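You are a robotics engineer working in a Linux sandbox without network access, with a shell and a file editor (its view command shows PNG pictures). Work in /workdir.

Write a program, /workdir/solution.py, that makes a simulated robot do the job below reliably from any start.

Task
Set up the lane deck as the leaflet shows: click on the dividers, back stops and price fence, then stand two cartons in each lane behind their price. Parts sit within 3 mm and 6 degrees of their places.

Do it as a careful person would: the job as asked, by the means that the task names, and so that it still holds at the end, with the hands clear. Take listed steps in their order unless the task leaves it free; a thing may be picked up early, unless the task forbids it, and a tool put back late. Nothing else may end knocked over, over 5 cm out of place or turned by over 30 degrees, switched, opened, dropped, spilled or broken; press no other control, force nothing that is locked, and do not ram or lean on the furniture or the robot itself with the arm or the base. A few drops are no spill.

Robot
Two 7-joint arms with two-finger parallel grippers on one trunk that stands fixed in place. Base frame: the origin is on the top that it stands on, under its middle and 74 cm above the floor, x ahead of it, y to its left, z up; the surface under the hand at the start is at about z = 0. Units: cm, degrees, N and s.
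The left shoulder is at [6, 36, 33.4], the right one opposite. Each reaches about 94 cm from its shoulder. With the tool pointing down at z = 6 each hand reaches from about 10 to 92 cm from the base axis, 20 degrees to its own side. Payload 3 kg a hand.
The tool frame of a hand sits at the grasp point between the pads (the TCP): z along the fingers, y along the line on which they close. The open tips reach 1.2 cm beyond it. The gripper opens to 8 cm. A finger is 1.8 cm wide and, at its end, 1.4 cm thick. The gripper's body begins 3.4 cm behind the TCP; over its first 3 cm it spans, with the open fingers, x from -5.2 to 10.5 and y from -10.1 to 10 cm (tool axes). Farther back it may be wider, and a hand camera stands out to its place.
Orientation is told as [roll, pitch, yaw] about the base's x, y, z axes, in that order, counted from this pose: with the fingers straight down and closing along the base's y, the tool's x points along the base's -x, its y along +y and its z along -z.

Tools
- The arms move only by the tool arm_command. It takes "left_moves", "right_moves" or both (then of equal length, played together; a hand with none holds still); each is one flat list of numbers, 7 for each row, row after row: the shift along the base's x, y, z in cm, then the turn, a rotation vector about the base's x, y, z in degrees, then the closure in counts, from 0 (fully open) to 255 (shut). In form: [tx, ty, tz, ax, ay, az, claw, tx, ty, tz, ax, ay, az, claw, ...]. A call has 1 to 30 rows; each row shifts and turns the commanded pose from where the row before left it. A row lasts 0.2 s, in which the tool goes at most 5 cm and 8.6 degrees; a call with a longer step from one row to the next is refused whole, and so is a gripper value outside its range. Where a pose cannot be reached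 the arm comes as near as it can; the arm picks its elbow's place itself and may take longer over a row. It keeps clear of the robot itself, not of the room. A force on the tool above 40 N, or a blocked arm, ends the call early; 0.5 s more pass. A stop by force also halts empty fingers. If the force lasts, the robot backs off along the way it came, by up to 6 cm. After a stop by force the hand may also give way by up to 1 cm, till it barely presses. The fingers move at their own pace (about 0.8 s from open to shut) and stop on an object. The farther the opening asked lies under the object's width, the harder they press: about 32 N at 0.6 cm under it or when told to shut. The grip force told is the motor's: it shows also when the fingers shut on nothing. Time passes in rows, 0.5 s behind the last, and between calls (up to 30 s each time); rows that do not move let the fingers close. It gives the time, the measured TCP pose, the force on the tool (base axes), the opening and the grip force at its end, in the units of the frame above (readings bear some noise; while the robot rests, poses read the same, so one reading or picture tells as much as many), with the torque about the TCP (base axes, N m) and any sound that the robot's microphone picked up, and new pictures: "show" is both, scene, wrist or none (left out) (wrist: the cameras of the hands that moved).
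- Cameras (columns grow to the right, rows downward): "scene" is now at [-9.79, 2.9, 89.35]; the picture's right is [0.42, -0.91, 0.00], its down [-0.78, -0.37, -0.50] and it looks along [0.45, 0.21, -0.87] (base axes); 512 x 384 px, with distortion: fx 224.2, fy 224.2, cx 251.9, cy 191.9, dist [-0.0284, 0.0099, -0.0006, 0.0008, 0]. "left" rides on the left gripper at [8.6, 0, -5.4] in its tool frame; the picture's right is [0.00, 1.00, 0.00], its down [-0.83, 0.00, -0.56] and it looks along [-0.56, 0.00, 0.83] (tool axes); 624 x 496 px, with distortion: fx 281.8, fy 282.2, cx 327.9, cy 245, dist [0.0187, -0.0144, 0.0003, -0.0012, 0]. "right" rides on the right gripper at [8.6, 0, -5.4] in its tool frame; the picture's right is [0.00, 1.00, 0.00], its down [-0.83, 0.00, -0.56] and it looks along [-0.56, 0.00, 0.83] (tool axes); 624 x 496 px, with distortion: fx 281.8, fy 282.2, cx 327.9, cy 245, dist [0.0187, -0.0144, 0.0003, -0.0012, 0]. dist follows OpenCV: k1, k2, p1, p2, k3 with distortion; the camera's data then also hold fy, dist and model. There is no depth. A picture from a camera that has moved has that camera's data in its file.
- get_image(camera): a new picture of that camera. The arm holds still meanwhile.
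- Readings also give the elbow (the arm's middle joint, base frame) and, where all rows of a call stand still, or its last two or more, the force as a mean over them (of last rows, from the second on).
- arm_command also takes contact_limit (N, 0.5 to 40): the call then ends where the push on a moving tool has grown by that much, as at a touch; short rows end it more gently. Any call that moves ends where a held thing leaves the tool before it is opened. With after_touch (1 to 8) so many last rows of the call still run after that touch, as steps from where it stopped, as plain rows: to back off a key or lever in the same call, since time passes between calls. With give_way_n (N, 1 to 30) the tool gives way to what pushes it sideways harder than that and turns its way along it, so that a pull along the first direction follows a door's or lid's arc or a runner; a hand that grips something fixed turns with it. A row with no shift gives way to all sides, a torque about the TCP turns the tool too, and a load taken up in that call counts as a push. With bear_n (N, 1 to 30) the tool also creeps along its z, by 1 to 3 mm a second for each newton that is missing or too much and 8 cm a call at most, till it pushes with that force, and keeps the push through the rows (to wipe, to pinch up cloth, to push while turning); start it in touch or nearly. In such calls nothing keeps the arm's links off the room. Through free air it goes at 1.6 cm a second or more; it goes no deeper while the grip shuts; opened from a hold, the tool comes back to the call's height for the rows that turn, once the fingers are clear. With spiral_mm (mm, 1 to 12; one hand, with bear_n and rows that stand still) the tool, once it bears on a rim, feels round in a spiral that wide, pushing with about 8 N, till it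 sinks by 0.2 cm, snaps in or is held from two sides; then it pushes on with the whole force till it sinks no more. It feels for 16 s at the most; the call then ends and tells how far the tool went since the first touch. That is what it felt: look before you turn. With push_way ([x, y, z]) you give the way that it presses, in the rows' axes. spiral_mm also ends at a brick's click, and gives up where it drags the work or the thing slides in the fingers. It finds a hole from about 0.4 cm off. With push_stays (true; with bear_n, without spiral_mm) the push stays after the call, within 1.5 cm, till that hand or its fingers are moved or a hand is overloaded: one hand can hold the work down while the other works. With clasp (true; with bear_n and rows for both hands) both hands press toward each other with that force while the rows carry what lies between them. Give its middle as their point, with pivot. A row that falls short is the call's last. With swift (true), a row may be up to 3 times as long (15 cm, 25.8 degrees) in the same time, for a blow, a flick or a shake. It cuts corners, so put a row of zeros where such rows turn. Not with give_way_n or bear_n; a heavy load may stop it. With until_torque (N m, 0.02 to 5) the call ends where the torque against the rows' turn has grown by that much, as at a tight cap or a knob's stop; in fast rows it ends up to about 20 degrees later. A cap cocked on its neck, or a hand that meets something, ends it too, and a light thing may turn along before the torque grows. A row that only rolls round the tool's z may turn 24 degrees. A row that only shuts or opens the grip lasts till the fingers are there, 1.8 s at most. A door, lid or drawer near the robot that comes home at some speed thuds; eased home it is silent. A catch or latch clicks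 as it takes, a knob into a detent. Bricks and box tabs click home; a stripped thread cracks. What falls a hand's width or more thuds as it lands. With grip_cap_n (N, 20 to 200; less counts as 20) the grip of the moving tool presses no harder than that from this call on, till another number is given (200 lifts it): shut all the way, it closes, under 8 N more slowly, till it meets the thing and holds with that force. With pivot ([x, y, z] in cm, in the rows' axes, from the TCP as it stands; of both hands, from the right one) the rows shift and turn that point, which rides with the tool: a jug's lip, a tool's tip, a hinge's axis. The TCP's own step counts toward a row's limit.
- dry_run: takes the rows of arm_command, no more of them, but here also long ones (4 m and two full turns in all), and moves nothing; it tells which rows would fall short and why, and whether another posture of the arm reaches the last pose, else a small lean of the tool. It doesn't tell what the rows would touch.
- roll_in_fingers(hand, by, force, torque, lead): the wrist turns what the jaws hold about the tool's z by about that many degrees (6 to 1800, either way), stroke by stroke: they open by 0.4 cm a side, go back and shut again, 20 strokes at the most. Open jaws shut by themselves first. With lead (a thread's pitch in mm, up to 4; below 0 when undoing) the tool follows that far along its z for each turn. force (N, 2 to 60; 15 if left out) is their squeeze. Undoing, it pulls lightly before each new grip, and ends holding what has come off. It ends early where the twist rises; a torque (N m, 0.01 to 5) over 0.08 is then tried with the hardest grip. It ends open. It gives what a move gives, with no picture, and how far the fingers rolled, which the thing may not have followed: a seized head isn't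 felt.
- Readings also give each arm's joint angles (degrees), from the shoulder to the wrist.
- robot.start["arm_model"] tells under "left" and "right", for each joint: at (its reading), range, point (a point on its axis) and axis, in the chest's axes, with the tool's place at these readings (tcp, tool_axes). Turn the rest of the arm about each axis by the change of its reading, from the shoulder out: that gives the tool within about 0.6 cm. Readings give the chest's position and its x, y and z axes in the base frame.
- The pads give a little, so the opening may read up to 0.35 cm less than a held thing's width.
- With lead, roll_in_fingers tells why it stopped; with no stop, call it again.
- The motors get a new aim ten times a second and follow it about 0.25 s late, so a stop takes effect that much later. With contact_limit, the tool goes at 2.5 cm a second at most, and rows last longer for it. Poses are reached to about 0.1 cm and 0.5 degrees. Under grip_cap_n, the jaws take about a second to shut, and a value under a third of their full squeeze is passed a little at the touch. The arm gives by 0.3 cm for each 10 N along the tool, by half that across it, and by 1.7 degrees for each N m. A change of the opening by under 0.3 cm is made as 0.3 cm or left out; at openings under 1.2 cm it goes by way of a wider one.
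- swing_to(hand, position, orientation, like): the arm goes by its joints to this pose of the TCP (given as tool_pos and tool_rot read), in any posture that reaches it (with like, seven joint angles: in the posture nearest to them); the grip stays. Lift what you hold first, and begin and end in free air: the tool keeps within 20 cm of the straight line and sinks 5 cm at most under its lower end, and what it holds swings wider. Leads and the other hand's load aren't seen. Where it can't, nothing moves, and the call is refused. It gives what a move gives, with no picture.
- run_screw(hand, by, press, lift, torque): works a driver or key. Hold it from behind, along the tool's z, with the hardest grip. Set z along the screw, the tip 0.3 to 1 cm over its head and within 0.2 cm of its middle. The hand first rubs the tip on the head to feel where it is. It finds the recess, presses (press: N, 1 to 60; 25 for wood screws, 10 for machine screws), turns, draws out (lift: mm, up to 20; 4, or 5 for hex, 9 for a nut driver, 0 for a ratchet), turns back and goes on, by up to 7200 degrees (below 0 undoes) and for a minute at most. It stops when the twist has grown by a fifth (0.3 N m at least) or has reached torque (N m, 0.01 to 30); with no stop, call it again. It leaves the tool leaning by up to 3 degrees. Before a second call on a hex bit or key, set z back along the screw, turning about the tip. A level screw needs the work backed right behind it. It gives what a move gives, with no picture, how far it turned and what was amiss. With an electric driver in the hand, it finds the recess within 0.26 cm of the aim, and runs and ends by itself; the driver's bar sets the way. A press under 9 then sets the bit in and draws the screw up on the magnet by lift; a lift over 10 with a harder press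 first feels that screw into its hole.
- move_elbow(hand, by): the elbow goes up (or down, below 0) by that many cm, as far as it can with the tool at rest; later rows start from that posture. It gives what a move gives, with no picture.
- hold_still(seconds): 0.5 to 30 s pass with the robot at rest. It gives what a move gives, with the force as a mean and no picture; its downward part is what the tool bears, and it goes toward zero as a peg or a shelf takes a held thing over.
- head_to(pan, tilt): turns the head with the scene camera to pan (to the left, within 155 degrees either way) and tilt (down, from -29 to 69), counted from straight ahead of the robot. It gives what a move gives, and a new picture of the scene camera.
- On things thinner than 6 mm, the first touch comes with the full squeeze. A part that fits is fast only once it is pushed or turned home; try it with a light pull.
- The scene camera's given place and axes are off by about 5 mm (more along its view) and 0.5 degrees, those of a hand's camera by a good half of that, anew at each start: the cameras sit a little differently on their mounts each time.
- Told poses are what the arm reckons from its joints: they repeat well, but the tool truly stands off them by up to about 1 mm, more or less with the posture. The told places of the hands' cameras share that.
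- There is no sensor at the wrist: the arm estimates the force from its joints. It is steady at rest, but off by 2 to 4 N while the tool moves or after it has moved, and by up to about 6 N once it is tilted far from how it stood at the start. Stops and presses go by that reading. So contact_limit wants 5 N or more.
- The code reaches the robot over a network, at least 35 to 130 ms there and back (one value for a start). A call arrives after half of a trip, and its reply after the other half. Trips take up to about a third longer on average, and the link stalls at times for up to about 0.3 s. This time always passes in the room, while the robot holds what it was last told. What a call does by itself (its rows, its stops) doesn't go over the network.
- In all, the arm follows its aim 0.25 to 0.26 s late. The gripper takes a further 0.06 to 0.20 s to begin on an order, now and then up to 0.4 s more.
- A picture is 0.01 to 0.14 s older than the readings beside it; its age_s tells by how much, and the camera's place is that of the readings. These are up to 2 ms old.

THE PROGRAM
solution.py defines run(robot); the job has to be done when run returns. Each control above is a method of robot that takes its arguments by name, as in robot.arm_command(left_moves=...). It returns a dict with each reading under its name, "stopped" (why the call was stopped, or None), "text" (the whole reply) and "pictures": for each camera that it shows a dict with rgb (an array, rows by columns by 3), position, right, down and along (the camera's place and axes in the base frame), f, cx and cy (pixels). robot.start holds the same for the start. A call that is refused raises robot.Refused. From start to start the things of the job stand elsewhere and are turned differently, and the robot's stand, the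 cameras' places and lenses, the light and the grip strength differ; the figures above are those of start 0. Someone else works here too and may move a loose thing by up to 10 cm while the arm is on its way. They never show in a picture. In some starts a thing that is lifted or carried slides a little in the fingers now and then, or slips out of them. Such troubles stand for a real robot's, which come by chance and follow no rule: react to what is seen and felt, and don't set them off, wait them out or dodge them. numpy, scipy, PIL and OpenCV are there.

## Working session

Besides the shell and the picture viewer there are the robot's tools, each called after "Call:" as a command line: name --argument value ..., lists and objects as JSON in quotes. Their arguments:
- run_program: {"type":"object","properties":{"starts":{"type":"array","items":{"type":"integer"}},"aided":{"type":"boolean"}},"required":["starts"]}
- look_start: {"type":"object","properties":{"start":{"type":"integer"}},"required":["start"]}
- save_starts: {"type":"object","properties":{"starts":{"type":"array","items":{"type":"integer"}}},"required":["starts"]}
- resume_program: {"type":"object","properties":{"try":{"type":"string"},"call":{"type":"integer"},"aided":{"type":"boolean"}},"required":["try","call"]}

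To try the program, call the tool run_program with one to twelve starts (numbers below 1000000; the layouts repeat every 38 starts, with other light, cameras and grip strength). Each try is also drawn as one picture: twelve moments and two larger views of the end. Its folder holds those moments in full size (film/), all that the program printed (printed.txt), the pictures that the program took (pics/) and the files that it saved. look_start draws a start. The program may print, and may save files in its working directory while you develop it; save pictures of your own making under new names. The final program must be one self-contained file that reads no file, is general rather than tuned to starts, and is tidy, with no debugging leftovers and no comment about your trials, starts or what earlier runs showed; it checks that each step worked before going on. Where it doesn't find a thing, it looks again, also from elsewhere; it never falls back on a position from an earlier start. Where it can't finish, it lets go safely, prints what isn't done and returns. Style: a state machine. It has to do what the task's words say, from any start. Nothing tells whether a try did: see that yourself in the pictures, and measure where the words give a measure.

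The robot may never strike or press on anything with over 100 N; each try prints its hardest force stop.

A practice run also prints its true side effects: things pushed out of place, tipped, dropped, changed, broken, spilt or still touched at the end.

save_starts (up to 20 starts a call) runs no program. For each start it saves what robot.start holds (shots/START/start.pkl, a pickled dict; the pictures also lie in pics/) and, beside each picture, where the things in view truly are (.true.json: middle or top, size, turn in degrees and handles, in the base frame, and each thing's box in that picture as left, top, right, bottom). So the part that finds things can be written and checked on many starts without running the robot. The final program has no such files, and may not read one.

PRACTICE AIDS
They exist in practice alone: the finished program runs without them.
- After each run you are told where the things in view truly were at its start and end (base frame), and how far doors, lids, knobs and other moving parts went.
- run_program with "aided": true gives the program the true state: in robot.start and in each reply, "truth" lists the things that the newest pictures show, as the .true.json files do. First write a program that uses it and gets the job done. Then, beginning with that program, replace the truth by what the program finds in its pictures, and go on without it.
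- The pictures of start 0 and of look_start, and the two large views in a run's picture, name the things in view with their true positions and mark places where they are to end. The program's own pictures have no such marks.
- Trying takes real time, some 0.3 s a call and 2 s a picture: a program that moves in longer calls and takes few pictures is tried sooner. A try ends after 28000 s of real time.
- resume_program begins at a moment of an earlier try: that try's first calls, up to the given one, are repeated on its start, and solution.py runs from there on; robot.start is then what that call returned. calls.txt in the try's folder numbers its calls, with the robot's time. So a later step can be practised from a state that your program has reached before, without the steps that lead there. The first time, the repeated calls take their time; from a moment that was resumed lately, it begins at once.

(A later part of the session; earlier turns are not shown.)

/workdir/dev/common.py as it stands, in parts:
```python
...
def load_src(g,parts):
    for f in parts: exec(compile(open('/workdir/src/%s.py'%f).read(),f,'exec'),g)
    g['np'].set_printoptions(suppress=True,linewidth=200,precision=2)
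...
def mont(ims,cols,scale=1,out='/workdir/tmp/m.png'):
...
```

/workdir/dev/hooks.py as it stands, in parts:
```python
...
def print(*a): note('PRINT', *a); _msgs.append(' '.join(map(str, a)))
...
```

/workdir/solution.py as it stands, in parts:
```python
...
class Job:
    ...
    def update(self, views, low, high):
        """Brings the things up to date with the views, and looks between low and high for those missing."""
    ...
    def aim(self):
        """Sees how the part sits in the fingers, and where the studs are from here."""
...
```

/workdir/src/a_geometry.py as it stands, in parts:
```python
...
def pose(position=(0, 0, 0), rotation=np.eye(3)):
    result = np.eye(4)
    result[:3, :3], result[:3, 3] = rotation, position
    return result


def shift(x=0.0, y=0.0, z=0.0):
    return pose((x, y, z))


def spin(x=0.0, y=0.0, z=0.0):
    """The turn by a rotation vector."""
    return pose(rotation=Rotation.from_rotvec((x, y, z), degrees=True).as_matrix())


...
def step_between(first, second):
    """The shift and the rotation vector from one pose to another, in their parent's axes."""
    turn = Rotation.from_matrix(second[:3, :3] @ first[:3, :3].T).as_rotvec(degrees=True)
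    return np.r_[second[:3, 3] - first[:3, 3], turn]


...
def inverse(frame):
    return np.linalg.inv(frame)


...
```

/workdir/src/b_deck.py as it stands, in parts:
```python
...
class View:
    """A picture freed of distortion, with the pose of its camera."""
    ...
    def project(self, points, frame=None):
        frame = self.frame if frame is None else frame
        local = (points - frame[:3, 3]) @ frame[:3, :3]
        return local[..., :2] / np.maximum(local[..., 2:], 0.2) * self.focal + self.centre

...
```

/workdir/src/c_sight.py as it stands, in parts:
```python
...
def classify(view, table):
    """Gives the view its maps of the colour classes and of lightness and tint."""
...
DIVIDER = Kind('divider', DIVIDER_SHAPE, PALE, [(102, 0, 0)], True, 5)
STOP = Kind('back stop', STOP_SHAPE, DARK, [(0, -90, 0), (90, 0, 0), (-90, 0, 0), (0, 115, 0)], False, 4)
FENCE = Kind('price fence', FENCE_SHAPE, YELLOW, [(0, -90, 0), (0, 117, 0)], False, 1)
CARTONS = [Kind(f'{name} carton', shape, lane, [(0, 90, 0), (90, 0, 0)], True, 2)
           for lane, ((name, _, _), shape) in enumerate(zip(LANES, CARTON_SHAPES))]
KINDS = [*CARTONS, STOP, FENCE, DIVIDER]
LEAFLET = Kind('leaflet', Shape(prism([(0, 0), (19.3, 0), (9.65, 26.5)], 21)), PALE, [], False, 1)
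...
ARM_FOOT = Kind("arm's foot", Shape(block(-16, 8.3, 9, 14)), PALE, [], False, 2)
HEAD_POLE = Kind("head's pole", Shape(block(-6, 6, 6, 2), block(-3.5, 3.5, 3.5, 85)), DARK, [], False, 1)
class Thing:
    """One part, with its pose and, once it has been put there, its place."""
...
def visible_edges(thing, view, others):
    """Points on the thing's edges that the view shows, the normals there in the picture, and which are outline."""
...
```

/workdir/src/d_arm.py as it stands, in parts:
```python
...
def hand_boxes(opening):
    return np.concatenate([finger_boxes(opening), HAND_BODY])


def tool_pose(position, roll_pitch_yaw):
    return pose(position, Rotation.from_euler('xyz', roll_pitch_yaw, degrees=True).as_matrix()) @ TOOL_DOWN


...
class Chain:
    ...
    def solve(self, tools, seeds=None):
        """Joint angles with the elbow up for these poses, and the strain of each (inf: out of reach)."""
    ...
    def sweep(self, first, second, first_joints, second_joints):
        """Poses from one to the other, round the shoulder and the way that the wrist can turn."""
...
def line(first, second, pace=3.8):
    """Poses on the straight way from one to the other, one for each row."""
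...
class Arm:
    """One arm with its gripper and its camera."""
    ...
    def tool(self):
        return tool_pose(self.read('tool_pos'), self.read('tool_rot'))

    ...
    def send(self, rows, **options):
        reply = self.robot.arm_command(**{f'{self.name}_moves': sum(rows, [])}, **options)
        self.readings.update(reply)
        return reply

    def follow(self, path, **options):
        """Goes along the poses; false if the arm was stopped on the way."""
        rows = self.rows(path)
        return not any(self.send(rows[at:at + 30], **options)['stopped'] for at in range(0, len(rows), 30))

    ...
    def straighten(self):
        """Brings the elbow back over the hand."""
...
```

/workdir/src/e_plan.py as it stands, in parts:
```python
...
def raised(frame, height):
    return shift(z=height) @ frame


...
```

```bash
cd /workdir && grep -n "PLAN\|AIM\|PRINT\|STOPPED\|REFUSED\|HEARD\|agree take" runs/010_start14/notes.txt | cut -c1-220; grep -c dry_run runs/010_start14/notes.txt; wc -l runs/010_start14/notes.txt
```

```text
52:  PLAN left divider [32.44 22.86  2.  ] -> divider 5 [ 33.43 -14.45   1.4 ] grip [2.  0.  3.1] 0.3 z [-0.26  0.   -0.97] cost 4.0 cpu 1.6
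56:   agree take divider [32.47 22.84  2.  ] 0.64 1.00 
66:  AIM divider slide [ 0.02  0.04  0.05 -0.12 -0.04  0.18] deck [-0.05  0.02 -0.05 -0.    0.    0.01]
74:  #85 arm_c left rows=1 t=108.6 [31.39, -14.41, 4.55] [0.3, 15.4, -180.0] F [-0.6, 8.2, 19.6] w 0.26 q [19, 43, 45, 121, -74, 43, -62] HEARD snap
86:  PLAN left divider [39.85 43.    2.  ] -> divider 4 [33.44 -6.75  1.4 ] grip [0.  0.  3.1] 0.3 z [ 0.26  0.   -0.97] cost 3.6 cpu 2.6
90:   agree take divider [39.86 42.93  2.  ] 0.57 1.00 
100:  AIM divider slide [-0.02  0.01  0.09 -0.3   1.06  0.27] deck [ 0.02 -0.01 -0.03  0.04 -0.    0.01]
108:  #112 arm_c left rows=1 t=140.2 [33.44, -6.7, 4.42] [-0.4, 14.3, -0.3] F [-1.4, 0.9, 17.6] w 0.26 q [15, 34, 37, 128, -16, 34, 63] HEARD snap
133:  PLAN left divider [28.36 37.68  2.  ] -> None [35.51 42.95  0.  ] grip [-2.   0.   3.1] 0.3 z [ 0.5   0.   -0.87] cost 5.4 cpu 10.4
137:   agree take divider [28.4  37.56  2.  ] 0.53 1.00 
147:  AIM divider slide [-0.05 -0.07  0.2   0.06  0.21 -0.14] deck [0. 0. 0. 0. 0. 0.]
161:  PLAN right divider [26.64 26.55  2.  ] -> divider 3 [33.45  0.95  1.4 ] grip [0.  0.  3.1] 0.3 z [ 0.  0. -1.] cost 2.8 cpu 1.3
167:   agree take divider [26.52 26.61  2.  ] 0.52 1.00 
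177:  AIM divider slide [ 0.2   0.05 -0.01 -0.    0.6   0.32] deck [ 0.07  0.03 -0.02  0.04  0.02 -0.01]
184:  #175 arm_c right rows=5 t=206.9 [33.32, 1.0, 4.54] [-0.1, -0.8, -179.7] F [-2.6, -0.1, 13.5] w 0.23 q [22, 24, 26, 142, -30, 19, -105] HEARD snap
189:  PLAN right divider [34.1  32.16  2.  ] -> divider 2 [33.46  8.65  1.4 ] grip [0.  0.  3.1] 0.3 z [ 0.  0. -1.] cost 1.6 cpu 0.9
193:   agree take divider [34.18 32.23  2.  ] 0.59 1.00 
203:  AIM divider slide [ 0.21  0.   -0.06  0.02  0.58  0.19] deck [ 0.11  0.03 -0.01  0.04 -0.01  0.14]
211:PRINT the divider 2 did not click
214:  AIM divider slide [-0.01  0.    0.02 -0.03  0.09  0.03] deck [ 0.11  0.01 -0.02  0.05 -0.    0.19]
222:  #202 arm_c right rows=1 t=243.3 [33.27, 8.71, 4.5] [0.0, -0.2, -179.6] F [-8.4, -5.1, 17.0] w 0.23 q [20, 34, 34, 129, -40, 28, -94] HEARD snap
230:  PLAN right divider [35.51 42.95  2.  ] -> divider 1 [33.47 16.35  1.4 ] grip [0.  0.  3.1] 0.3 z [-0.5   0.   -0.87] cost 3.7 cpu 1.1
234:   agree take divider [35.56 42.95  2.  ] 0.49 1.00 
235:PRINT divider: it is not where it was seen
269:  PLAN left divider [33.53  8.51  3.52] -> divider 2 [33.46  8.65  1.4 ] grip [0.  0.  3.1] 0.3 z [ 0.  0. -1.] cost 0.4 cpu 1.1
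273:   agree take divider [33.24  8.98  3.52] 0.58 0.68 
278:  #232 arm_c left rows=1 t=285.0 [33.31, 9.18, 4.56] [11.2, 0.5, -180.0] F [-0.3, -1.7, -1.1] w 0.26 q [18, 18, 32, 158, 45, -3, -178] HEARD pop
283:  AIM divider slide [ 0.13  0.03 -0.06 -0.04 -0.5   0.2 ] deck [-0.05  0.02 -0.09  0.03 -0.01  0.09]
290:  #240 arm_c left rows=5 t=292.9 [33.32, 8.69, 4.39] [-0.2, 0.5, -179.7] F [-4.5, 2.9, 13.5] w 0.26 q [52, 15, -5, 157, 6, 8, -138] HEARD snap
295:  PLAN left divider [35.48 42.96  2.  ] -> divider 1 [33.47 16.35  1.4 ] grip [0.  0.  3.1] 0.3 z [-0.26  0.   -0.97] cost 2.4 cpu 0.6
299:   agree take divider [35.4  42.94  2.  ] 0.77 1.00 
309:  AIM divider slide [ 0.04  0.03 -0.12  0.09 -0.79  0.13] deck [0. 0. 0. 0. 0. 0.]
316:  #259 arm_c left rows=5 t=316.4 [33.28, 16.38, 4.52] [-0.3, -15.0, -179.7] F [-6.5, 3.0, 20.2] w 0.26 q [51, 12, -14, 157, 27, 26, -169] HEARD snap
360:  PLAN left divider [ 33.43 -14.64   3.31] -> divider 5 [ 33.43 -14.45   1.4 ] grip [0.  0.  3.6] 0.3 z [ 0.  0. -1.] cost 0.6 cpu 0.5
364:   agree take divider [ 33.22 -14.31   3.31] 0.57 1.00 
369:  #279 arm_c left rows=1 t=342.6 [33.25, -14.15, 4.99] [5.5, 0.3, -179.8] F [-0.8, 1.8, 2.4] w 0.23 q [31, 35, 27, 124, -32, 23, -97] HEARD pop
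374:  AIM divider slide [ 0.2  -0.02 -0.11  0.25  0.69 -0.16] deck [0. 0. 0. 0. 0. 0.]
383:  #289 arm_c left rows=1 t=351.9 [33.27, -14.43, 4.92] [0.3, -0.2, 179.9] F [-6.5, 7.7, 19.2] w 0.23 q [32, 36, 28, 120, -31, 31, -98] HEARD snap
427:  PLAN left divider [ 33.43 -14.63   3.32] -> divider 5 [ 33.43 -14.45   1.4 ] grip [0.  0.  3.6] 0.3 z [ 0.  0. -1.] cost 0.6 cpu 0.5
431:   agree take divider [ 33.24 -14.28   3.32] 0.57 1.00 
436:  #309 arm_c left rows=1 t=379.0 [33.24, -14.12, 4.97] [5.6, 0.1, -179.6] F [-0.7, 0.3, 2.5] w 0.23 q [22, 39, 36, 122, -44, 27, -90] HEARD pop
441:  AIM divider slide [ 0.19  0.03 -0.18  0.19 -0.02 -0.11] deck [0. 0. 0. 0. 0. 0.]
449:  #318 arm_c left rows=1 t=387.8 [33.18, -14.42, 4.86] [-0.1, 0.0, -179.6] F [-2.8, 6.9, 15.9] w 0.23 q [23, 40, 37, 118, -42, 35, -90] HEARD snap
493:  PLAN left divider [ 33.44 -14.71   3.28] -> divider 5 [ 33.43 -14.45   1.4 ] grip [0.  0.  3.6] 0.3 z [ 0.  0. -1.] cost 0.6 cpu 0.5
497:   agree take divider [ 33.26 -14.27   3.28] 0.54 1.00 
502:  #338 arm_c left rows=1 t=415.3 [33.21, -14.06, 4.88] [7.1, -0.1, -179.8] F [0.1, -0.2, -0.4] w 0.26 q [13, 44, 44, 122, -55, 30, -83] HEARD pop
507:  AIM divider slide [ 0.14  0.01 -0.2   0.06  0.76  0.01] deck [0. 0. 0. 0. 0. 0.]
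516:  #348 arm_c left rows=1 t=425.4 [33.26, -14.48, 4.75] [-0.4, -0.6, -179.8] F [-3.5, 5.9, 17.3] w 0.26 q [16, 45, 45, 117, -50, 40, -86] HEARD snap
560:  PLAN left divider [ 33.42 -14.56   3.19] -> divider 5 [ 33.43 -14.45   1.4 ] grip [0.  0.  3.6] 0.3 z [ 0.  0. -1.] cost 0.7 cpu 0.5
564:   agree take divider [ 33.43 -14.42   3.19] 0.70 1.00 
571:  #369 arm_c left rows=2 t=453.3 [33.39, -14.45, 6.82] [0.2, 0.0, 179.8] F [-0.4, 0.2, -1.6] w 0.26 q [7, 50, 56, 117, -59, 47, -82] HEARD pop
574:  AIM divider slide [-0.02 -0.   -0.11  0.3   0.7   0.17] deck [0. 0. 0. 0. 0. 0.]
583:  #378 arm_c left rows=1 t=461.4 [33.47, -14.46, 4.84] [-0.3, -0.4, -179.8] F [-6.7, 6.0, 15.9] w 0.26 q [8, 52, 54, 116, -60, 47, -81] HEARD snap
627:  PLAN left divider [ 33.39 -14.6    3.25] -> divider 5 [ 33.43 -14.45   1.4 ] grip [0.  0.  3.6] 0.3 z [ 0.  0. -1.] cost 0.6 cpu 0.5
631:   agree take divider [ 33.31 -14.36   3.25] 0.73 1.00 
638:  #399 arm_c left rows=3 t=489.4 [33.43, -14.4, 6.8] [-0.1, -0.1, 180.0] F [0.1, -0.3, -3.1] w 0.26 q [0, 59, 64, 116, -69, 56, -78] HEARD pop
641:  AIM divider slide [ 0.11 -0.01 -0.09  0.17  0.96  0.2 ] deck [0. 0. 0. 0. 0. 0.]
650:  #408 arm_c left rows=1 t=497.4 [33.28, -14.41, 4.81] [-0.2, -0.8, 179.9] F [-3.7, 5.2, 16.7] w 0.26 q [2, 61, 62, 115, -70, 55, -78] HEARD snap
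694:  PLAN left divider [ 33.47 -14.73   3.35] -> divider 5 [ 33.43 -14.45   1.4 ] grip [0.  0.  3.6] 0.3 z [ 0.  0. -1.] cost 0.7 cpu 0.6
698:   agree take divider [ 33.24 -14.3    3.35] 0.58 1.00 
703:  #428 arm_c left rows=1 t=525.6 [33.19, -14.09, 4.97] [7.0, -0.4, -179.9] F [-0.3, -1.6, 0.2] w 0.26 q [-79, -39, 143, 122, 55, 30, -158] HEARD pop
708:  AIM divider slide [ 0.16  0.01 -0.26  0.2   0.84 -0.01] deck [0. 0. 0. 0. 0. 0.]
716:  #437 arm_c left rows=1 t=534.3 [33.19, -14.46, 4.8] [0.1, -0.7, 179.7] F [-6.7, 2.0, 18.6] w 0.26 q [-76, -42, 139, 118, 47, 38, -150] HEARD snap
760:  PLAN left divider [ 33.4  -14.68   3.37] -> divider 5 [ 33.43 -14.45   1.4 ] grip [0.  0.  3.6] 0.3 z [ 0.  0. -1.] cost 0.7 cpu 0.6
764:   agree take divider [ 33.24 -14.29   3.37] 0.64 1.00 
769:  #457 arm_c left rows=1 t=560.5 [33.17, -14.07, 4.97] [7.2, -0.2, 179.9] F [0.1, -1.6, -0.4] w 0.26 q [-76, -40, 140, 121, 59, 32, -160] HEARD pop
774:  AIM divider slide [ 0.18  0.01 -0.23 -0.13  0.65 -0.08] deck [0. 0. 0. 0. 0. 0.]
782:  #466 arm_c left rows=1 t=569.2 [33.18, -14.45, 4.8] [0.0, -0.6, 179.8] F [-6.4, 4.3, 16.5] w 0.26 q [-74, -44, 136, 117, 50, 40, -151] HEARD snap
826:  PLAN left divider [ 33.39 -14.58   3.26] -> divider 5 [ 33.43 -14.45   1.4 ] grip [0.  0.  3.6] 0.3 z [ 0.  0. -1.] cost 0.6 cpu 0.5
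830:   agree take divider [ 33.21 -14.47   3.26] 0.74 1.00 
835:  #486 arm_c left rows=1 t=595.2 [33.19, -14.33, 4.9] [2.5, 0.3, -179.4] F [-0.5, -0.4, 0.0] w 0.23 q [-74, -43, 137, 119, 53, 36, -153] HEARD pop
840:  AIM divider slide [ 0.17 -0.08 -0.09  0.16  1.19 -0.2 ] deck [0. 0. 0. 0. 0. 0.]
852:PRINT the divider 5 did not click
855:  AIM divider slide [ 0.05  0.01 -0.08 -0.08 -0.75  0.04] deck [0. 0. 0. 0. 0. 0.]
864:  #507 arm_c left rows=1 t=615.4 [33.2, -14.46, 4.87] [0.1, -0.4, -179.9] F [-4.2, 7.0, 20.2] w 0.26 q [-73, -44, 136, 117, 50, 40, -151] HEARD snap
908:  PLAN left divider [ 33.4  -14.73   3.31] -> divider 5 [ 33.43 -14.45   1.4 ] grip [0.  0.  3.6] 0.3 z [ 0.  0. -1.] cost 0.7 cpu 0.5
912:   agree take divider [ 33.24 -14.29   3.31] 0.62 1.00 
917:  #527 arm_c left rows=1 t=641.5 [33.17, -14.07, 4.88] [7.4, 0.3, -179.8] F [0.7, -1.4, -0.4] w 0.26 q [-74, -41, 139, 121, 60, 32, -160] HEARD pop
922:  AIM divider slide [ 0.16  0.   -0.25  0.1   0.36 -0.05] deck [0. 0. 0. 0. 0. 0.]
930:  #536 arm_c left rows=1 t=650.4 [33.17, -14.46, 4.71] [-0.3, 0.2, -179.7] F [-5.1, 6.1, 15.0] w 0.26 q [-72, -45, 135, 117, 51, 40, -151] HEARD snap
974:  PLAN left divider [ 33.44 -14.79   3.24] -> divider 5 [ 33.43 -14.45   1.4 ] grip [0.  0.  3.6] 0.3 z [ 0.  0. -1.] cost 0.6 cpu 0.5
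978:   agree take divider [ 33.21 -14.3    3.24] 0.60 0.76 
983:  #556 arm_c left rows=1 t=677.1 [33.21, -14.08, 4.74] [8.0, 0.1, -179.7] F [0.7, -0.2, -0.1] w 0.23 q [-76, -41, 140, 122, 60, 31, -161] HEARD pop
988:  AIM divider slide [ 0.2   0.01 -0.39 -0.14  0.43 -0.07] deck [0. 0. 0. 0. 0. 0.]
996:  #565 arm_c left rows=1 t=686.2 [33.15, -14.47, 4.53] [0.0, 0.0, 180.0] F [-3.0, 3.3, 16.1] w 0.26 q [-73, -45, 136, 117, 51, 39, -151] HEARD snap
1040:  PLAN left divider [ 33.47 -14.73   3.3 ] -> divider 5 [ 33.43 -14.45   1.4 ] grip [0.  0.  3.6] 0.3 z [ 0.  0. -1.] cost 0.6 cpu 0.5
1044:   agree take divider [ 33.22 -14.34   3.3 ] 0.59 1.00 
1049:  #585 arm_c left rows=1 t=712.5 [33.18, -14.14, 4.98] [6.0, -0.3, 179.6] F [-1.5, 0.9, 1.0] w 0.26 q [-76, -41, 140, 121, 56, 33, -158] HEARD pop
1054:  AIM divider slide [ 0.19  0.01 -0.22  0.01  0.81  0.26] deck [0. 0. 0. 0. 0. 0.]
1062:  #594 arm_c left rows=1 t=721.0 [33.17, -14.44, 4.85] [0.2, -0.5, -179.9] F [-6.4, 3.5, 15.7] w 0.26 q [-74, -44, 136, 118, 50, 39, -151] HEARD snap
1106:  PLAN left divider [ 33.34 -14.43   3.64] -> divider 5 [ 33.43 -14.45   1.4 ] grip [0.  0.  3.6] 0.3 z [ 0.  0. -1.] cost 0.7 cpu 0.5
1110:   agree take divider [ 33.26 -14.29   3.64] 0.55 1.00 
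1115:  #614 arm_c left rows=1 t=747.4 [33.29, -14.03, 5.36] [7.8, 0.0, -179.8] F [0.4, 1.7, 2.3] w 0.23 q [-75, -40, 138, 122, 60, 32, -161] HEARD pop
1120:  AIM divider slide [ 0.11 -0.01  0.13  0.04  0.7   0.09] deck [0. 0. 0. 0. 0. 0.]
1127:  #622 arm_c left rows=5 t=755.3 [33.31, -14.46, 5.27] [0.1, -0.3, -179.8] F [-2.7, 4.8, 13.1] w 0.23 q [-72, -44, 134, 117, 51, 40, -151] HEARD snap
1171:  PLAN left divider [ 33.37 -14.69   3.32] -> divider 5 [ 33.43 -14.45   1.4 ] grip [0.  0.  3.6] 0.3 z [ 0.  0. -1.] cost 0.7 cpu 0.5
1175:   agree take divider [ 33.24 -14.31   3.32] 0.61 1.00 
1180:  #642 arm_c left rows=1 t=781.1 [33.28, -14.09, 4.89] [6.5, -0.3, 180.0] F [0.4, -1.6, 0.4] w 0.26 q [-75, -41, 139, 121, 59, 34, -159] HEARD pop
1185:  AIM divider slide [ 0.16 -0.01 -0.22  0.1   0.63  0.04] deck [0. 0. 0. 0. 0. 0.]
1193:  #651 arm_c left rows=1 t=789.6 [33.3, -14.44, 4.74] [0.1, -0.7, -179.9] F [-6.1, 2.2, 16.2] w 0.26 q [-73, -45, 136, 117, 51, 40, -152] HEARD snap
1237:  PLAN left back stop [44.31 25.89  2.8 ] -> back stop 4 [ 34.74 -10.6    1.4 ] grip [-1.1  0.   5. ] 0.4 z [ 0.  0. -1.] cost 2.5 cpu 0.8
1241:   agree take back stop [44.27 25.85  2.8 ] 0.95 0.90 
1251:  AIM back stop slide [ 0.78  0.02 -0.07 -0.06  3.93  0.03] deck [0. 0. 0. 0. 0. 0.]
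1259:PRINT the back stop 4 did not click
1262:  AIM back stop slide [-0.06  0.    0.12 -0.01 -1.94 -0.01] deck [0. 0. 0. 0. 0. 0.]
1270:PRINT the back stop 4 did not click
1273:  AIM back stop slide [ 0.36  0.01 -0.1  -0.03  0.22  0.02] deck [0. 0. 0. 0. 0. 0.]
1281:PRINT the back stop 4 did not click
1285:PRINT not done: back stop 4, back stop 3, back stop 2, back stop 1, price fence, rear flush block carton, rear moth ball carton, rear air freshener carton, rear rose soap carton, front flush block carton, front moth
30
1285 runs/010_start14/notes.txt
```

```bash
cd /workdir && ls runs/010_start1 | head; sed -n '78,92p' runs/010_start1/calls.txt | cut -c1-400; ls runs/010_start1/pics | wc -l; du -sh runs; df -h /workdir | tail -1
```

```text
calls.txt
film
film.png
log.pkl
notes.txt
pics
printed.txt
solution.py
78 100.4 s arm_command
79 100.5 s get_image
80 101.5 s arm_command
81 102.3 s arm_command
82 103.1 s arm_command
83 103.9 s arm_command
84 105.2 s arm_command
85 106.8 s arm_command
86 107.5 s arm_command
87 108.4 s arm_command
88 109.8 s arm_command
89 111.1 s arm_command
90 112.5 s dry_run
91 112.6 s dry_run
92 116.0 s arm_command
146
560M	runs
/dev/vda        252G  2.1G   80G   3% /
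```

```bash
cd /workdir && cat > dev/logs.py <<'EOF'
from dev.common import *
load_src(globals(),['a_geometry','b_deck','c_shapes','c_sight','d_arm'])
KK={k.name:k for k in [*KINDS,LEAFLET,ARM_FOOT,HEAD_POLE]}
TN={'lane divider':DIVIDER,'back stop':STOP,'price fence':FENCE,**{k.name:k for k in CARTONS}}
PAL=np.array([(255,0,0),(160,0,255),(0,200,200),(255,140,0),(255,255,255),(0,90,0),(255,255,0),(70,70,110)],np.float32)
def load(run):
    return L(glob.glob('/workdir/runs/%s/log.pkl'%run)[0])
def view_of(e,mount=None,table=None):
    p=dict(e['pic']); p['rgb']=cv2.imdecode(p['rgb'],1)
    v=View(p,e['mount'] if mount is None else mount,e['tool']@hand_boxes(e['opening'])[:7] if e['name']!='scene' else ())
    t=e['table'] if table is None else table
    if t is not None: classify(v,t)
    return v
def things_of(e): return [Thing(KK[n],f) for n,f,_ in e['things']]
def truth(e):
    t=e.get('truth') or []
    return t.get('things',[]) if isinstance(t,dict) else t
def draw(v,things,s=1,others=()):
    im=np.uint8(cv2.resize(v.rgb,None,fx=s,fy=s,interpolation=cv2.INTER_CUBIC).clip(0,255)).copy()
    for t in things:
        p,n,o=visible_edges(t,v,[x for x in list(things)+list(others) if x is not t])
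        for u,k in zip((v.project(p)+.5)*s-.5,o): cv2.circle(im,tuple(np.int32(np.round(u*16))),8,(0,255,0) if k else (255,0,255),-1,cv2.LINE_AA,4)
    return im
def cls(v): return v.classes@PAL
EOF
cat > tmp/a1.py <<'EOF'
from dev.logs import *
log=load('010_start14')
print([(i,e['n'],e['name']) for i,e in enumerate(log) if i>18 and i<45])
ims=[]
for i in (21,22,28,29):
    v=view_of(log[i]); ims+=[v.rgb,cls(v)]
mont(ims,4,0.8)
print(truth(log[22])[:3])
EOF
python3 -m tmp.a1
```

```text
[(19, 64, 'calibrate_cameras'), (20, 67, 'calibrate_cameras'), (21, 71, 'take'), (22, 78, 'aim'), (23, 98, 'take'), (24, 105, 'aim'), (25, 138, 'take'), (26, 145, 'aim'), (27, 162, 'take'), (28, 169, 'aim'), (29, 181, 'take'), (30, 188, 'aim'), (31, 195, 'aim'), (32, 211, 'take'), (33, 217, 'search_near'), (34, 220, 'search_near'), (35, 223, 'search_near'), (36, 227, 'take'), (37, 234, 'aim'), (38, 246, 'take'), (39, 253, 'aim'), (40, 264, 'inspect'), (41, 267, 'inspect'), (42, 270, 'inspect'), (43, 274, 'take'), (44, 281, 'aim')]
[{'name': 'rose soap carton', 'centre': [42.3, -23.4, 4.3], 'size': [5.5, 2.8, 8.5], 'yaw': 143.0, 'tilt': 0, 'foot_top_z': [0.0, 8.5]}, {'name': 'rose soap carton', 'centre': [55.8, -30.0, 4.3], 'size': [5.5, 2.8, 8.5], 'yaw': -75.0, 'tilt': 0, 'foot_top_z': [0.0, 8.5]}, {'name': 'air freshener carton', 'centre': [25.6, -23.6, 3.9], 'size': [5.5, 3.2, 7.8], 'yaw': -94.0, 'tilt': 0, 'foot_top_z': [0.0, 7.8]}]
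```

View /workdir/tmp/m.png

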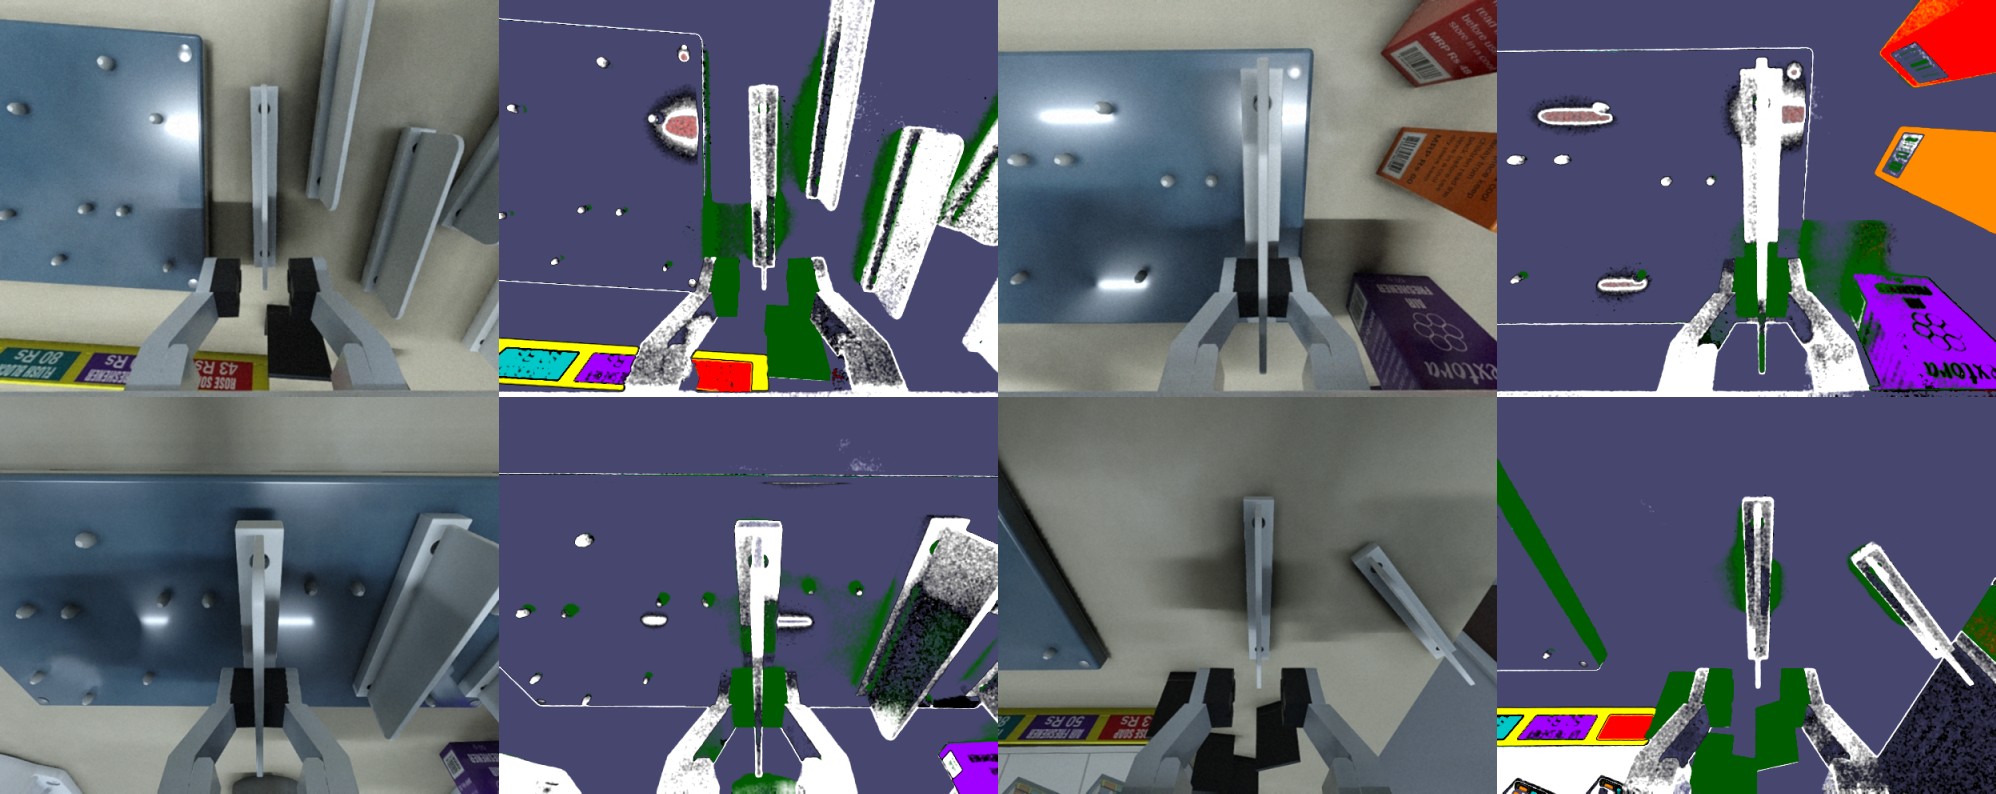

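```bash
cd /workdir && sed -n '1237,1272p' runs/010_start14/notes.txt | cut -c1-190; cat > tmp/a1.py <<'EOF'
from dev.logs import *
log=load('010_start14')
ims=[]
for i in range(len(log)-4,len(log)):
    e=log[i]; v=view_of(e); T=things_of(e)
    print(i,e['name'],e['tool'][:3,3],[ (o['centre'],o['yaw'],o['tilt']) for o in truth(e) if o['name']=='back stop'])
    k,hold,goal,_=e['move']
    t=Thing(T[k].kind,e['tool']@inverse(hold)) if e['name']=='aim' else T[k]
    print('   expected',t.middle)
    ims+=[draw(v,[t],2)[200:900,300:1000]]
mont(ims,4,0.7)
EOF
python3 -m tmp.a1
```

```text
  PLAN left back stop [44.31 25.89  2.8 ] -> back stop 4 [ 34.74 -10.6    1.4 ] grip [-1.1  0.   5. ] 0.4 z [ 0.  0. -1.] cost 2.5 cpu 0.8
STATE take
  #665 arm_c left rows=13 t=807.1 [43.26, 25.94, 10.02] [-0.3, -0.4, -92.7] F [0.5, -2.6, -0.4] w 1.97 q [-76, -30, 102, 154, 60, 35, -119]
  #666 picture 109 left
   agree take back stop [44.27 25.85  2.8 ] 0.95 0.90 
  #667 arm_c left rows=9 t=809.9 [43.16, 25.86, 4.95] [0.2, 0.4, -91.4] F [0.7, -1.0, 0.3] w 1.97 q [-90, -35, 119, 151, 72, 31, -126]
  #668 arm_c left rows=1 t=810.7 [43.14, 25.86, 4.96] [0.2, 0.3, -91.4] F [0.8, -1.1, 0.3] w 1.97 q [-90, -35, 119, 151, 72, 31, -126]
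  #669 arm_c left rows=1 t=811.5 [43.16, 25.86, 5.06] [-0.3, -0.2, -91.4] F [0.6, -0.8, -0.3] w 1.97 q [-90, -34, 119, 150, 71, 32, -126]
  #670 arm_c left rows=1 t=812.3 [43.2, 25.95, 4.99] [0.2, -0.2, -91.4] F [1.1, -1.1, -0.4] w 1.97 q [-90, -34, 119, 151, 72, 31, -127]
  #671 arm_c left rows=1 t=813.4 [43.2, 25.95, 4.99] [0.2, -0.2, -91.4] F [1.1, -0.8, -0.5] w 0.35 q [-90, -34, 119, 151, 72, 31, -127]
STATE carry
  #672 arm_c left rows=16 t=817.4 [33.75, -10.54, 8.7] [0.1, -0.1, -89.9] F [-0.9, -0.8, 0.0] w 0.35 q [-58, -48, 117, 124, 62, 49, -70]
STATE aim
  #673 picture 110 left
  AIM back stop slide [ 0.78  0.02 -0.07 -0.06  3.93  0.03] deck [0. 0. 0. 0. 0. 0.]
STATE click
  #674 arm_c left rows=5 t=819.2 [33.59, -10.98, 7.41] [0.3, -4.2, -90.0] F [0.2, -0.2, 0.1] w 0.35 q [-59, -48, 120, 125, 68, 45, -74]
  #675 arm_c left rows=1 t=819.9 [33.68, -10.97, 7.42] [0.3, -4.2, -90.1] F [0.2, -0.6, -0.3] w 0.35 q [-59, -48, 120, 125, 68, 45, -75]
  #676 arm_c left rows=1 t=820.7 [33.71, -10.95, 7.31] [-0.2, -4.2, -90.0] F [0.5, -0.9, -0.3] w 0.35 q [-60, -48, 121, 124, 68, 45, -75]
  #677 arm_c left rows=1 t=821.5 [33.56, -10.97, 7.39] [0.3, -4.2, -90.1] F [0.7, -1.0, -0.2] w 0.35 q [-59, -48, 120, 125, 68, 45, -74]
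  #678 arm_c left rows=4 t=822.9 [33.62, -11.02, 7.27] [0.1, -3.6, -90.0] F [-4.9, -0.2, 16.0] w 0.35 q [-59, -48, 120, 124, 67, 45, -74]
  #679 arm_c left rows=3 t=824.1 [33.74, -10.92, 8.03] [0.2, -4.2, -90.0] F [1.1, -1.3, -1.6] w 0.35 q [-59, -47, 120, 125, 67, 45, -74]
PRINT the back stop 4 did not click
STATE aim
  #680 picture 111 left
  AIM back stop slide [-0.06  0.    0.12 -0.01 -1.94 -0.01] deck [0. 0. 0. 0. 0. 0.]
STATE click
  #681 arm_c left rows=3 t=825.4 [33.64, -10.99, 7.46] [0.0, -2.4, -89.9] F [1.5, -1.1, 0.1] w 0.35 q [-59, -48, 120, 124, 65, 46, -72]
  #682 arm_c left rows=1 t=826.2 [33.64, -11.11, 7.5] [0.0, -2.5, -89.9] F [1.6, -0.8, -0.2] w 0.35 q [-59, -49, 120, 124, 65, 46, -72]
  #683 arm_c left rows=1 t=827.0 [33.66, -11.1, 7.54] [0.0, -2.0, -89.8] F [1.2, -0.8, -0.9] w 0.35 q [-59, -49, 120, 124, 65, 47, -72]
  #684 arm_c left rows=1 t=827.8 [33.65, -11.08, 7.52] [0.5, -1.9, -89.8] F [1.3, -0.8, -0.2] w 0.35 q [-59, -49, 120, 124, 65, 46, -72]
  #685 arm_c left rows=4 t=829.2 [33.61, -11.12, 7.2] [0.3, -2.3, -90.3] F [0.0, -1.8, 13.1] w 0.35 q [-59, -49, 120, 124, 65, 46, -73]
  #686 arm_c left rows=4 t=830.6 [33.66, -11.04, 8.24] [0.0, -2.5, -89.9] F [0.5, -0.9, -1.1] w 0.35 q [-58, -48, 119, 124, 64, 47, -72]
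PRINT the back stop 4 did not click
STATE aim
  #687 picture 112 left
109 take [43.26 25.94 10.02] [([55.9, 26.7, 2.8], -103.0, 0), ([44.2, 25.9, 2.8], -91.0, 0), ([62.5, 29.3, 2.8], -115.0, 0)]
   expected [44.31 25.89  2.8 ]
110 aim [ 33.75 -10.54   8.7 ] [([55.9, 26.7, 2.8], -103.0, 0), ([34.9, -10.5, 6.5], -90.0, 0), ([62.5, 29.3, 2.8], -115.0, 0)]
   expected [ 34.82 -10.61   6.51]
111 aim [ 33.74 -10.92   8.03] [([55.9, 26.7, 2.8], -103.0, 0), ([34.8, -11.0, 5.8], -90.0, 4), ([62.5, 29.3, 2.8], -115.0, 0)]
   expected [ 34.83 -10.56   5.87]
112 aim [ 33.66 -11.04   8.24] [([55.9, 26.7, 2.8], -103.0, 0), ([34.8, -11.1, 6.1], -90.0, 2), ([62.5, 29.3, 2.8], -115.0, 0)]
   expected [ 34.74 -10.59   5.97]
```

View /workdir/tmp/m.png

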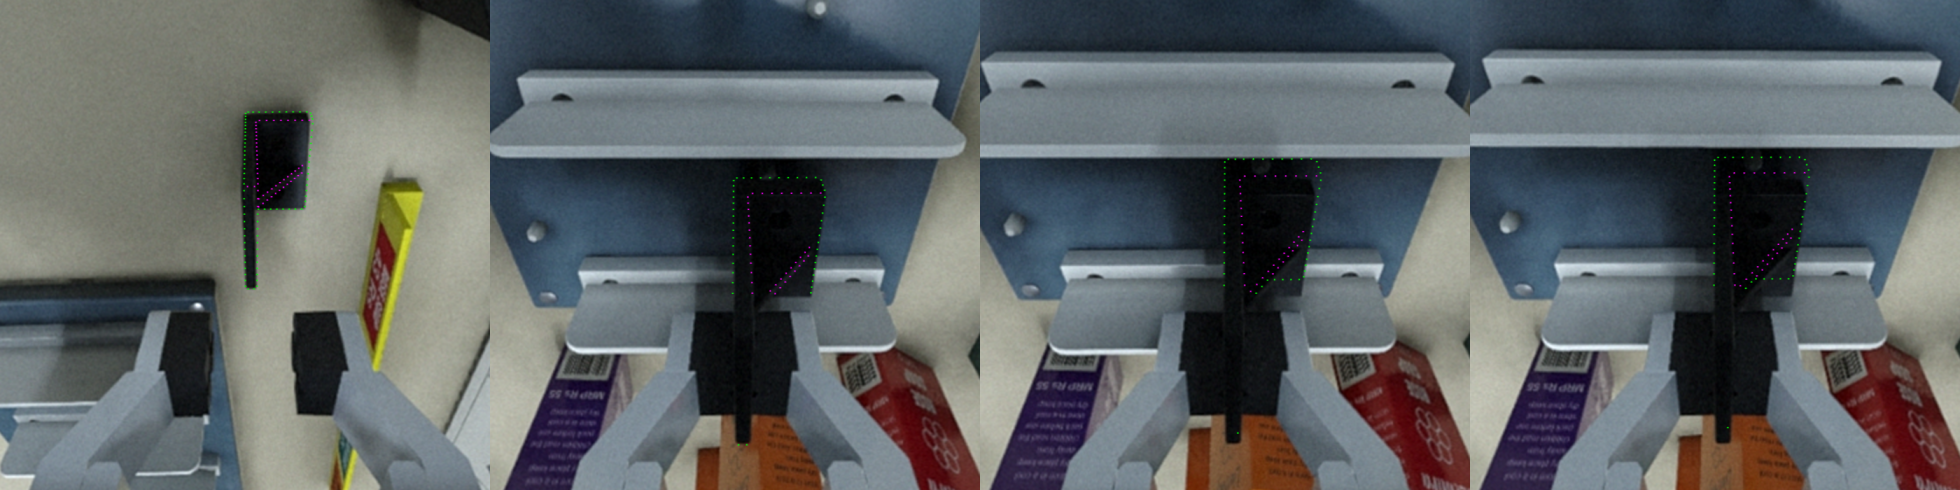

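```bash
cd /workdir && cat > tmp/a2.py <<'EOF'
from dev.logs import *
import dev.data as D
import matplotlib; matplotlib.use('Agg'); import matplotlib.pyplot as plt
EOF
python3 -m tmp.a2 2>&1 | tail -1; cat tmp/t1.py | head -30
cat > tmp/a1.py <<'EOF'
from dev.logs import *
log=load('010_start14')
ims=[]
for i in (110,111,78,22):
    e=log[i]; v=view_of(e)
    im=np.log(v.rgb+8); im=(im-np.log(12))/(np.log(230)-np.log(12))*255
    ims+=[cv2.resize(im[100:450,150:500],None,fx=2,fy=2,interpolation=cv2.INTER_CUBIC)]
mont(ims,4,0.7)
EOF
python3 -m tmp.a1
```

```text
ModuleNotFoundError: No module named 'matplotlib'
from dev.data import *
E={}
for f in sorted(glob.glob('runs/%s_start*/log.pkl'%sys.argv[1])):
    log,deck,cal=L(f); T=[o for o in truth_of(log) if o['name'] in SH]; t0=time.time(); V=classified(log,cal)
    F=fixtures(V,cal[0]); vol=Volume(V,cal[0],(-26,-52),(36,48),F); t1=time.time(); things=[]
    for k in CARTONS+[STOP,FENCE,DIVIDER]: things+=search(k,vol,V,things+F,k.count)
    t2=time.time()
    for t in things: t.frame=refine(t,best_views(t,V),[x for x in things if x is not t]).frame
    print(f,len(things),'t %.1f %.1f %.1f'%(t1-t0,t2-t1,time.time()-t2),' '.join('%.2f'%agreement(t,best_views(t,V),[x for x in things if x is not t])[0] for t in things))
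    for o in T:
        c=[t for t in things if t.kind is KN[o['name']]]
        t=min(c,key=lambda t:np.linalg.norm(t.middle-o['centre'])) if c else None
        if t is None or np.linalg.norm(t.middle-o['centre'])>.25 or (o['tilt']==0 and abs(err(t,o)[3:]).max()>3): print('   BAD',o['name'],o['centre'],o['yaw'],o['tilt'],t and (t.middle,err(t,o)))
        elif o['tilt']==0: E.setdefault(o['name'],[]).append(err(t,o))
for n,e in E.items(): e=np.array(e)[:,[0,1,5]]; print(n,len(e),e.mean(0),e.std(0),abs(e).max(0))
mont([V[4].classes@PAL,draw(V[4],things),V[13].classes@PAL,draw(V[13],things)],2,1.2)
```

View /workdir/tmp/m.png

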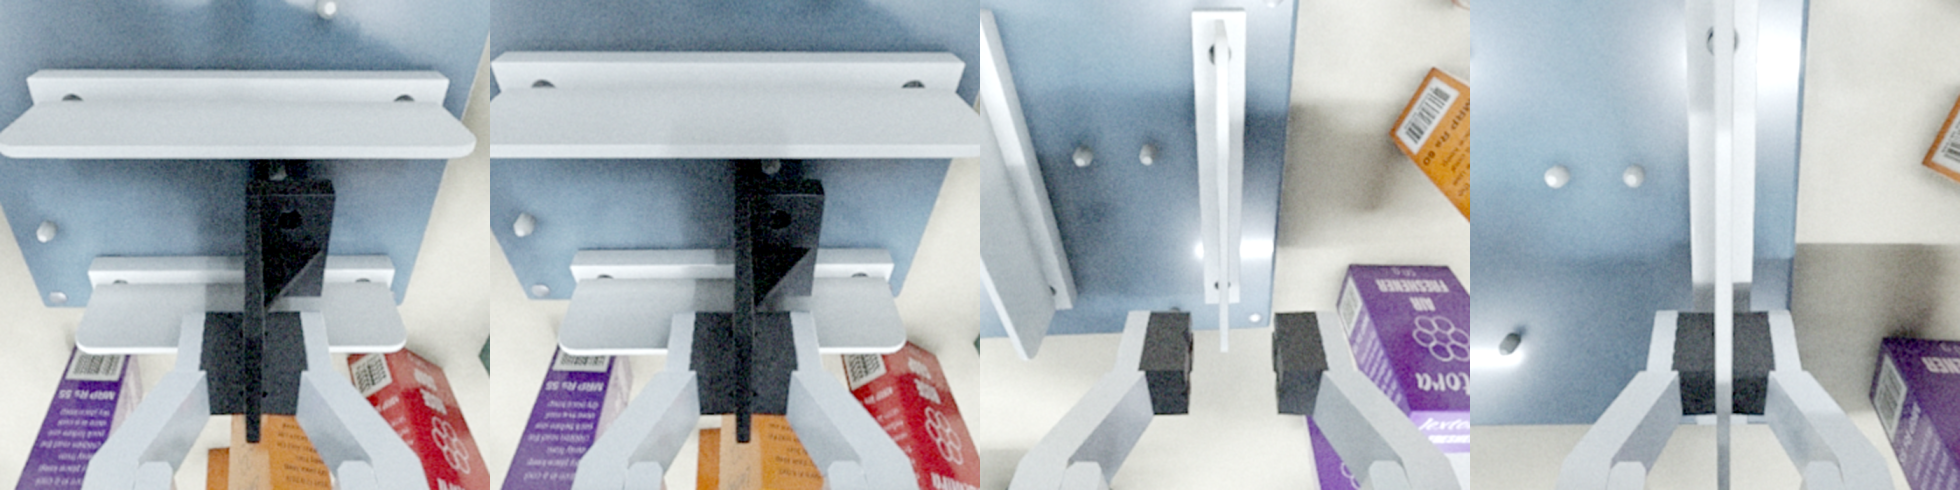

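```bash
cd /workdir && cat > tmp/exp1.py <<'EOF'

def run(robot):
    np.set_printoptions(suppress=True, linewidth=250, precision=2)
    out=open('notes.txt','w')
    readings=dict(robot.start); arms=[Arm(robot,n,readings) for n in ('left','right')]
    for arm in arms:
        high = raised(arm.tool, max(0, 40 - arm.tool[2, 3]))
        arm.follow(line(arm.tool, high) + arm.chain.sweep(high, arm.rest, arm.joints, arm.chain.solve([arm.rest])[0][0]))
        arm.straighten()
    arm=arms[0]; aim=[arm.tool]
    def go(path,**o):
        rows=[[*step_between(a,b).tolist(),0] for a,b in zip([aim[0],*path],path)]
        for at in range(0,len(rows),30): r=arm.send(rows[at:at+30],**o)
        aim[0]=path[-1]; return r
    def err(t): return np.r_[(arm.tool@shift(z=4))[:3,3]-(t@shift(z=4))[:3,3],step_between(t,arm.tool)[3:]]
    rng=np.random.default_rng(0)
    for i in range(10):
        t=tool_pose((rng.uniform(30,38),rng.uniform(-14,14),16),(0,rng.choice([0,15,-15,30]),rng.choice([0,-90,-180])))
        h=raised(t,3)
        go(arm.chain.sweep(arm.tool,h,arm.joints,arm.chain.solve([h])[0][0]))
        print('T',t[:3,3],'hover',err(h),file=out)
        go(line(h,t,0.5)); print('  plain   ',err(t),file=out)
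        go([t]); print('  still   ',err(t),file=out)
        go(line(t,h,1.0)); print('  up      ',err(h),file=out)
        off=np.zeros(6)
        for height in (2,1,0.4,0):
            want=raised(t,height); cmd=pose(want[:3,3]-off[:3],(spin(*-off[3:])@want)[:3,:3])
            go(line(aim[0],cmd,0.5)); off=step_between(cmd,arm.tool); print('  stage',height,err(want),file=out)
        go(line(aim[0],h,1.0)); off=np.zeros(3)
        for height in (2,1,0.4,0):
            want=raised(t,height); cmd=shift(*-off)@want
            go(line(aim[0],cmd,0.5)); off=(arm.tool@shift(z=4))[:3,3]-(cmd@shift(z=4))[:3,3]; print('  pos  ',height,err(want),file=out)
        r=robot.move_elbow(hand='left',by=20); arm.readings.update(r); print('  elbow',err(t),arm.joints,r['left_elbow'],file=out)
        if i<2: print(r['text'],file=out)
        go([t]); print('  after',err(t),arm.joints,file=out)
EOF
cat > mk.sh <<'EOF'
cd /workdir; cat src/a_geometry.py src/b_deck.py src/c_shapes.py src/c_sight.py src/d_arm.py src/e_plan.py $1 > solution.py; python3 -m py_compile solution.py
EOF
sh mk.sh tmp/exp1.py
```

```text
(no output)
```

Call:
run_program --starts '[1]' --aided true

```text
start 1: the program ran to its end; ended at 201 s after 154 calls; force stops 0; side effects: none; picture: runs/011_start1/film.png
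truly, at the start (base frame, cm): rose soap carton middle [42.0, -27.7, 4.3], turned -7.0 degrees; rose soap carton middle [41.7, -37.0, 4.3], turned -8.0 degrees; air freshener carton middle [24.4, -26.4, 3.9], turned -98.0 degrees; air freshener carton middle [25.3, -34.3, 3.9], turned -117.0 degrees; flush block carton middle [56.1, -16.4, 3.5], turned -126.0 degrees; flush block carton middle [59.3, -32.3, 3.5], turned -86.0 degrees; moth ball carton middle [31.8, -22.7, 3.7], turned -87.0 degrees; moth ball carton middle [33.8, -35.2, 3.7], turned -85.0 degrees; lane divider middle [28.8, 43.3, 2.0], turned -83.0 degrees; lane divider middle [29.4, 36.5, 2.0], turned -87.0 degrees; lane divider middle [31.6, 30.8, 2.0], turned -92.0 degrees; lane divider middle [33.1, 26.5, 2.0], turned -94.0 degrees; lane divider middle [34.5, 22.4, 2.0], turned -91.0 degrees; back stop middle [41.2, 38.3, 2.8], turned -114.0 degrees; back stop middle [45.6, 16.8, 2.8], turned -97.0 degrees; back stop middle [44.5, 28.2, 2.8], turned -108.0 degrees
truly, at the end (base frame, cm): rose soap carton middle [42.0, -27.7, 4.3], turned -7.0 degrees; rose soap carton middle [41.7, -37.0, 4.3], turned -8.0 degrees; air freshener carton middle [24.4, -26.4, 3.9], turned -98.0 degrees; air freshener carton middle [25.3, -34.3, 3.9], turned -117.0 degrees; flush block carton middle [56.1, -16.4, 3.5], turned -126.0 degrees; flush block carton middle [59.3, -32.3, 3.5], turned -86.0 degrees; moth ball carton middle [31.8, -22.7, 3.7], turned -87.0 degrees; moth ball carton middle [33.8, -35.2, 3.7], turned -85.0 degrees; lane divider middle [28.8, 43.3, 2.0], turned -83.0 degrees; lane divider middle [29.4, 36.5, 2.0], turned -87.0 degrees; lane divider middle [31.6, 30.8, 2.0], turned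 -92.0 degrees; lane divider middle [33.1, 26.5, 2.0], turned -94.0 degrees; lane divider middle [34.5, 22.4, 2.0], turned -91.0 degrees; back stop middle [41.2, 38.3, 2.8], turned -114.0 degrees; back stop middle [45.6, 16.8, 2.8], turned -97.0 degrees; back stop middle [44.5, 28.2, 2.8], turned -108.0 degrees
```

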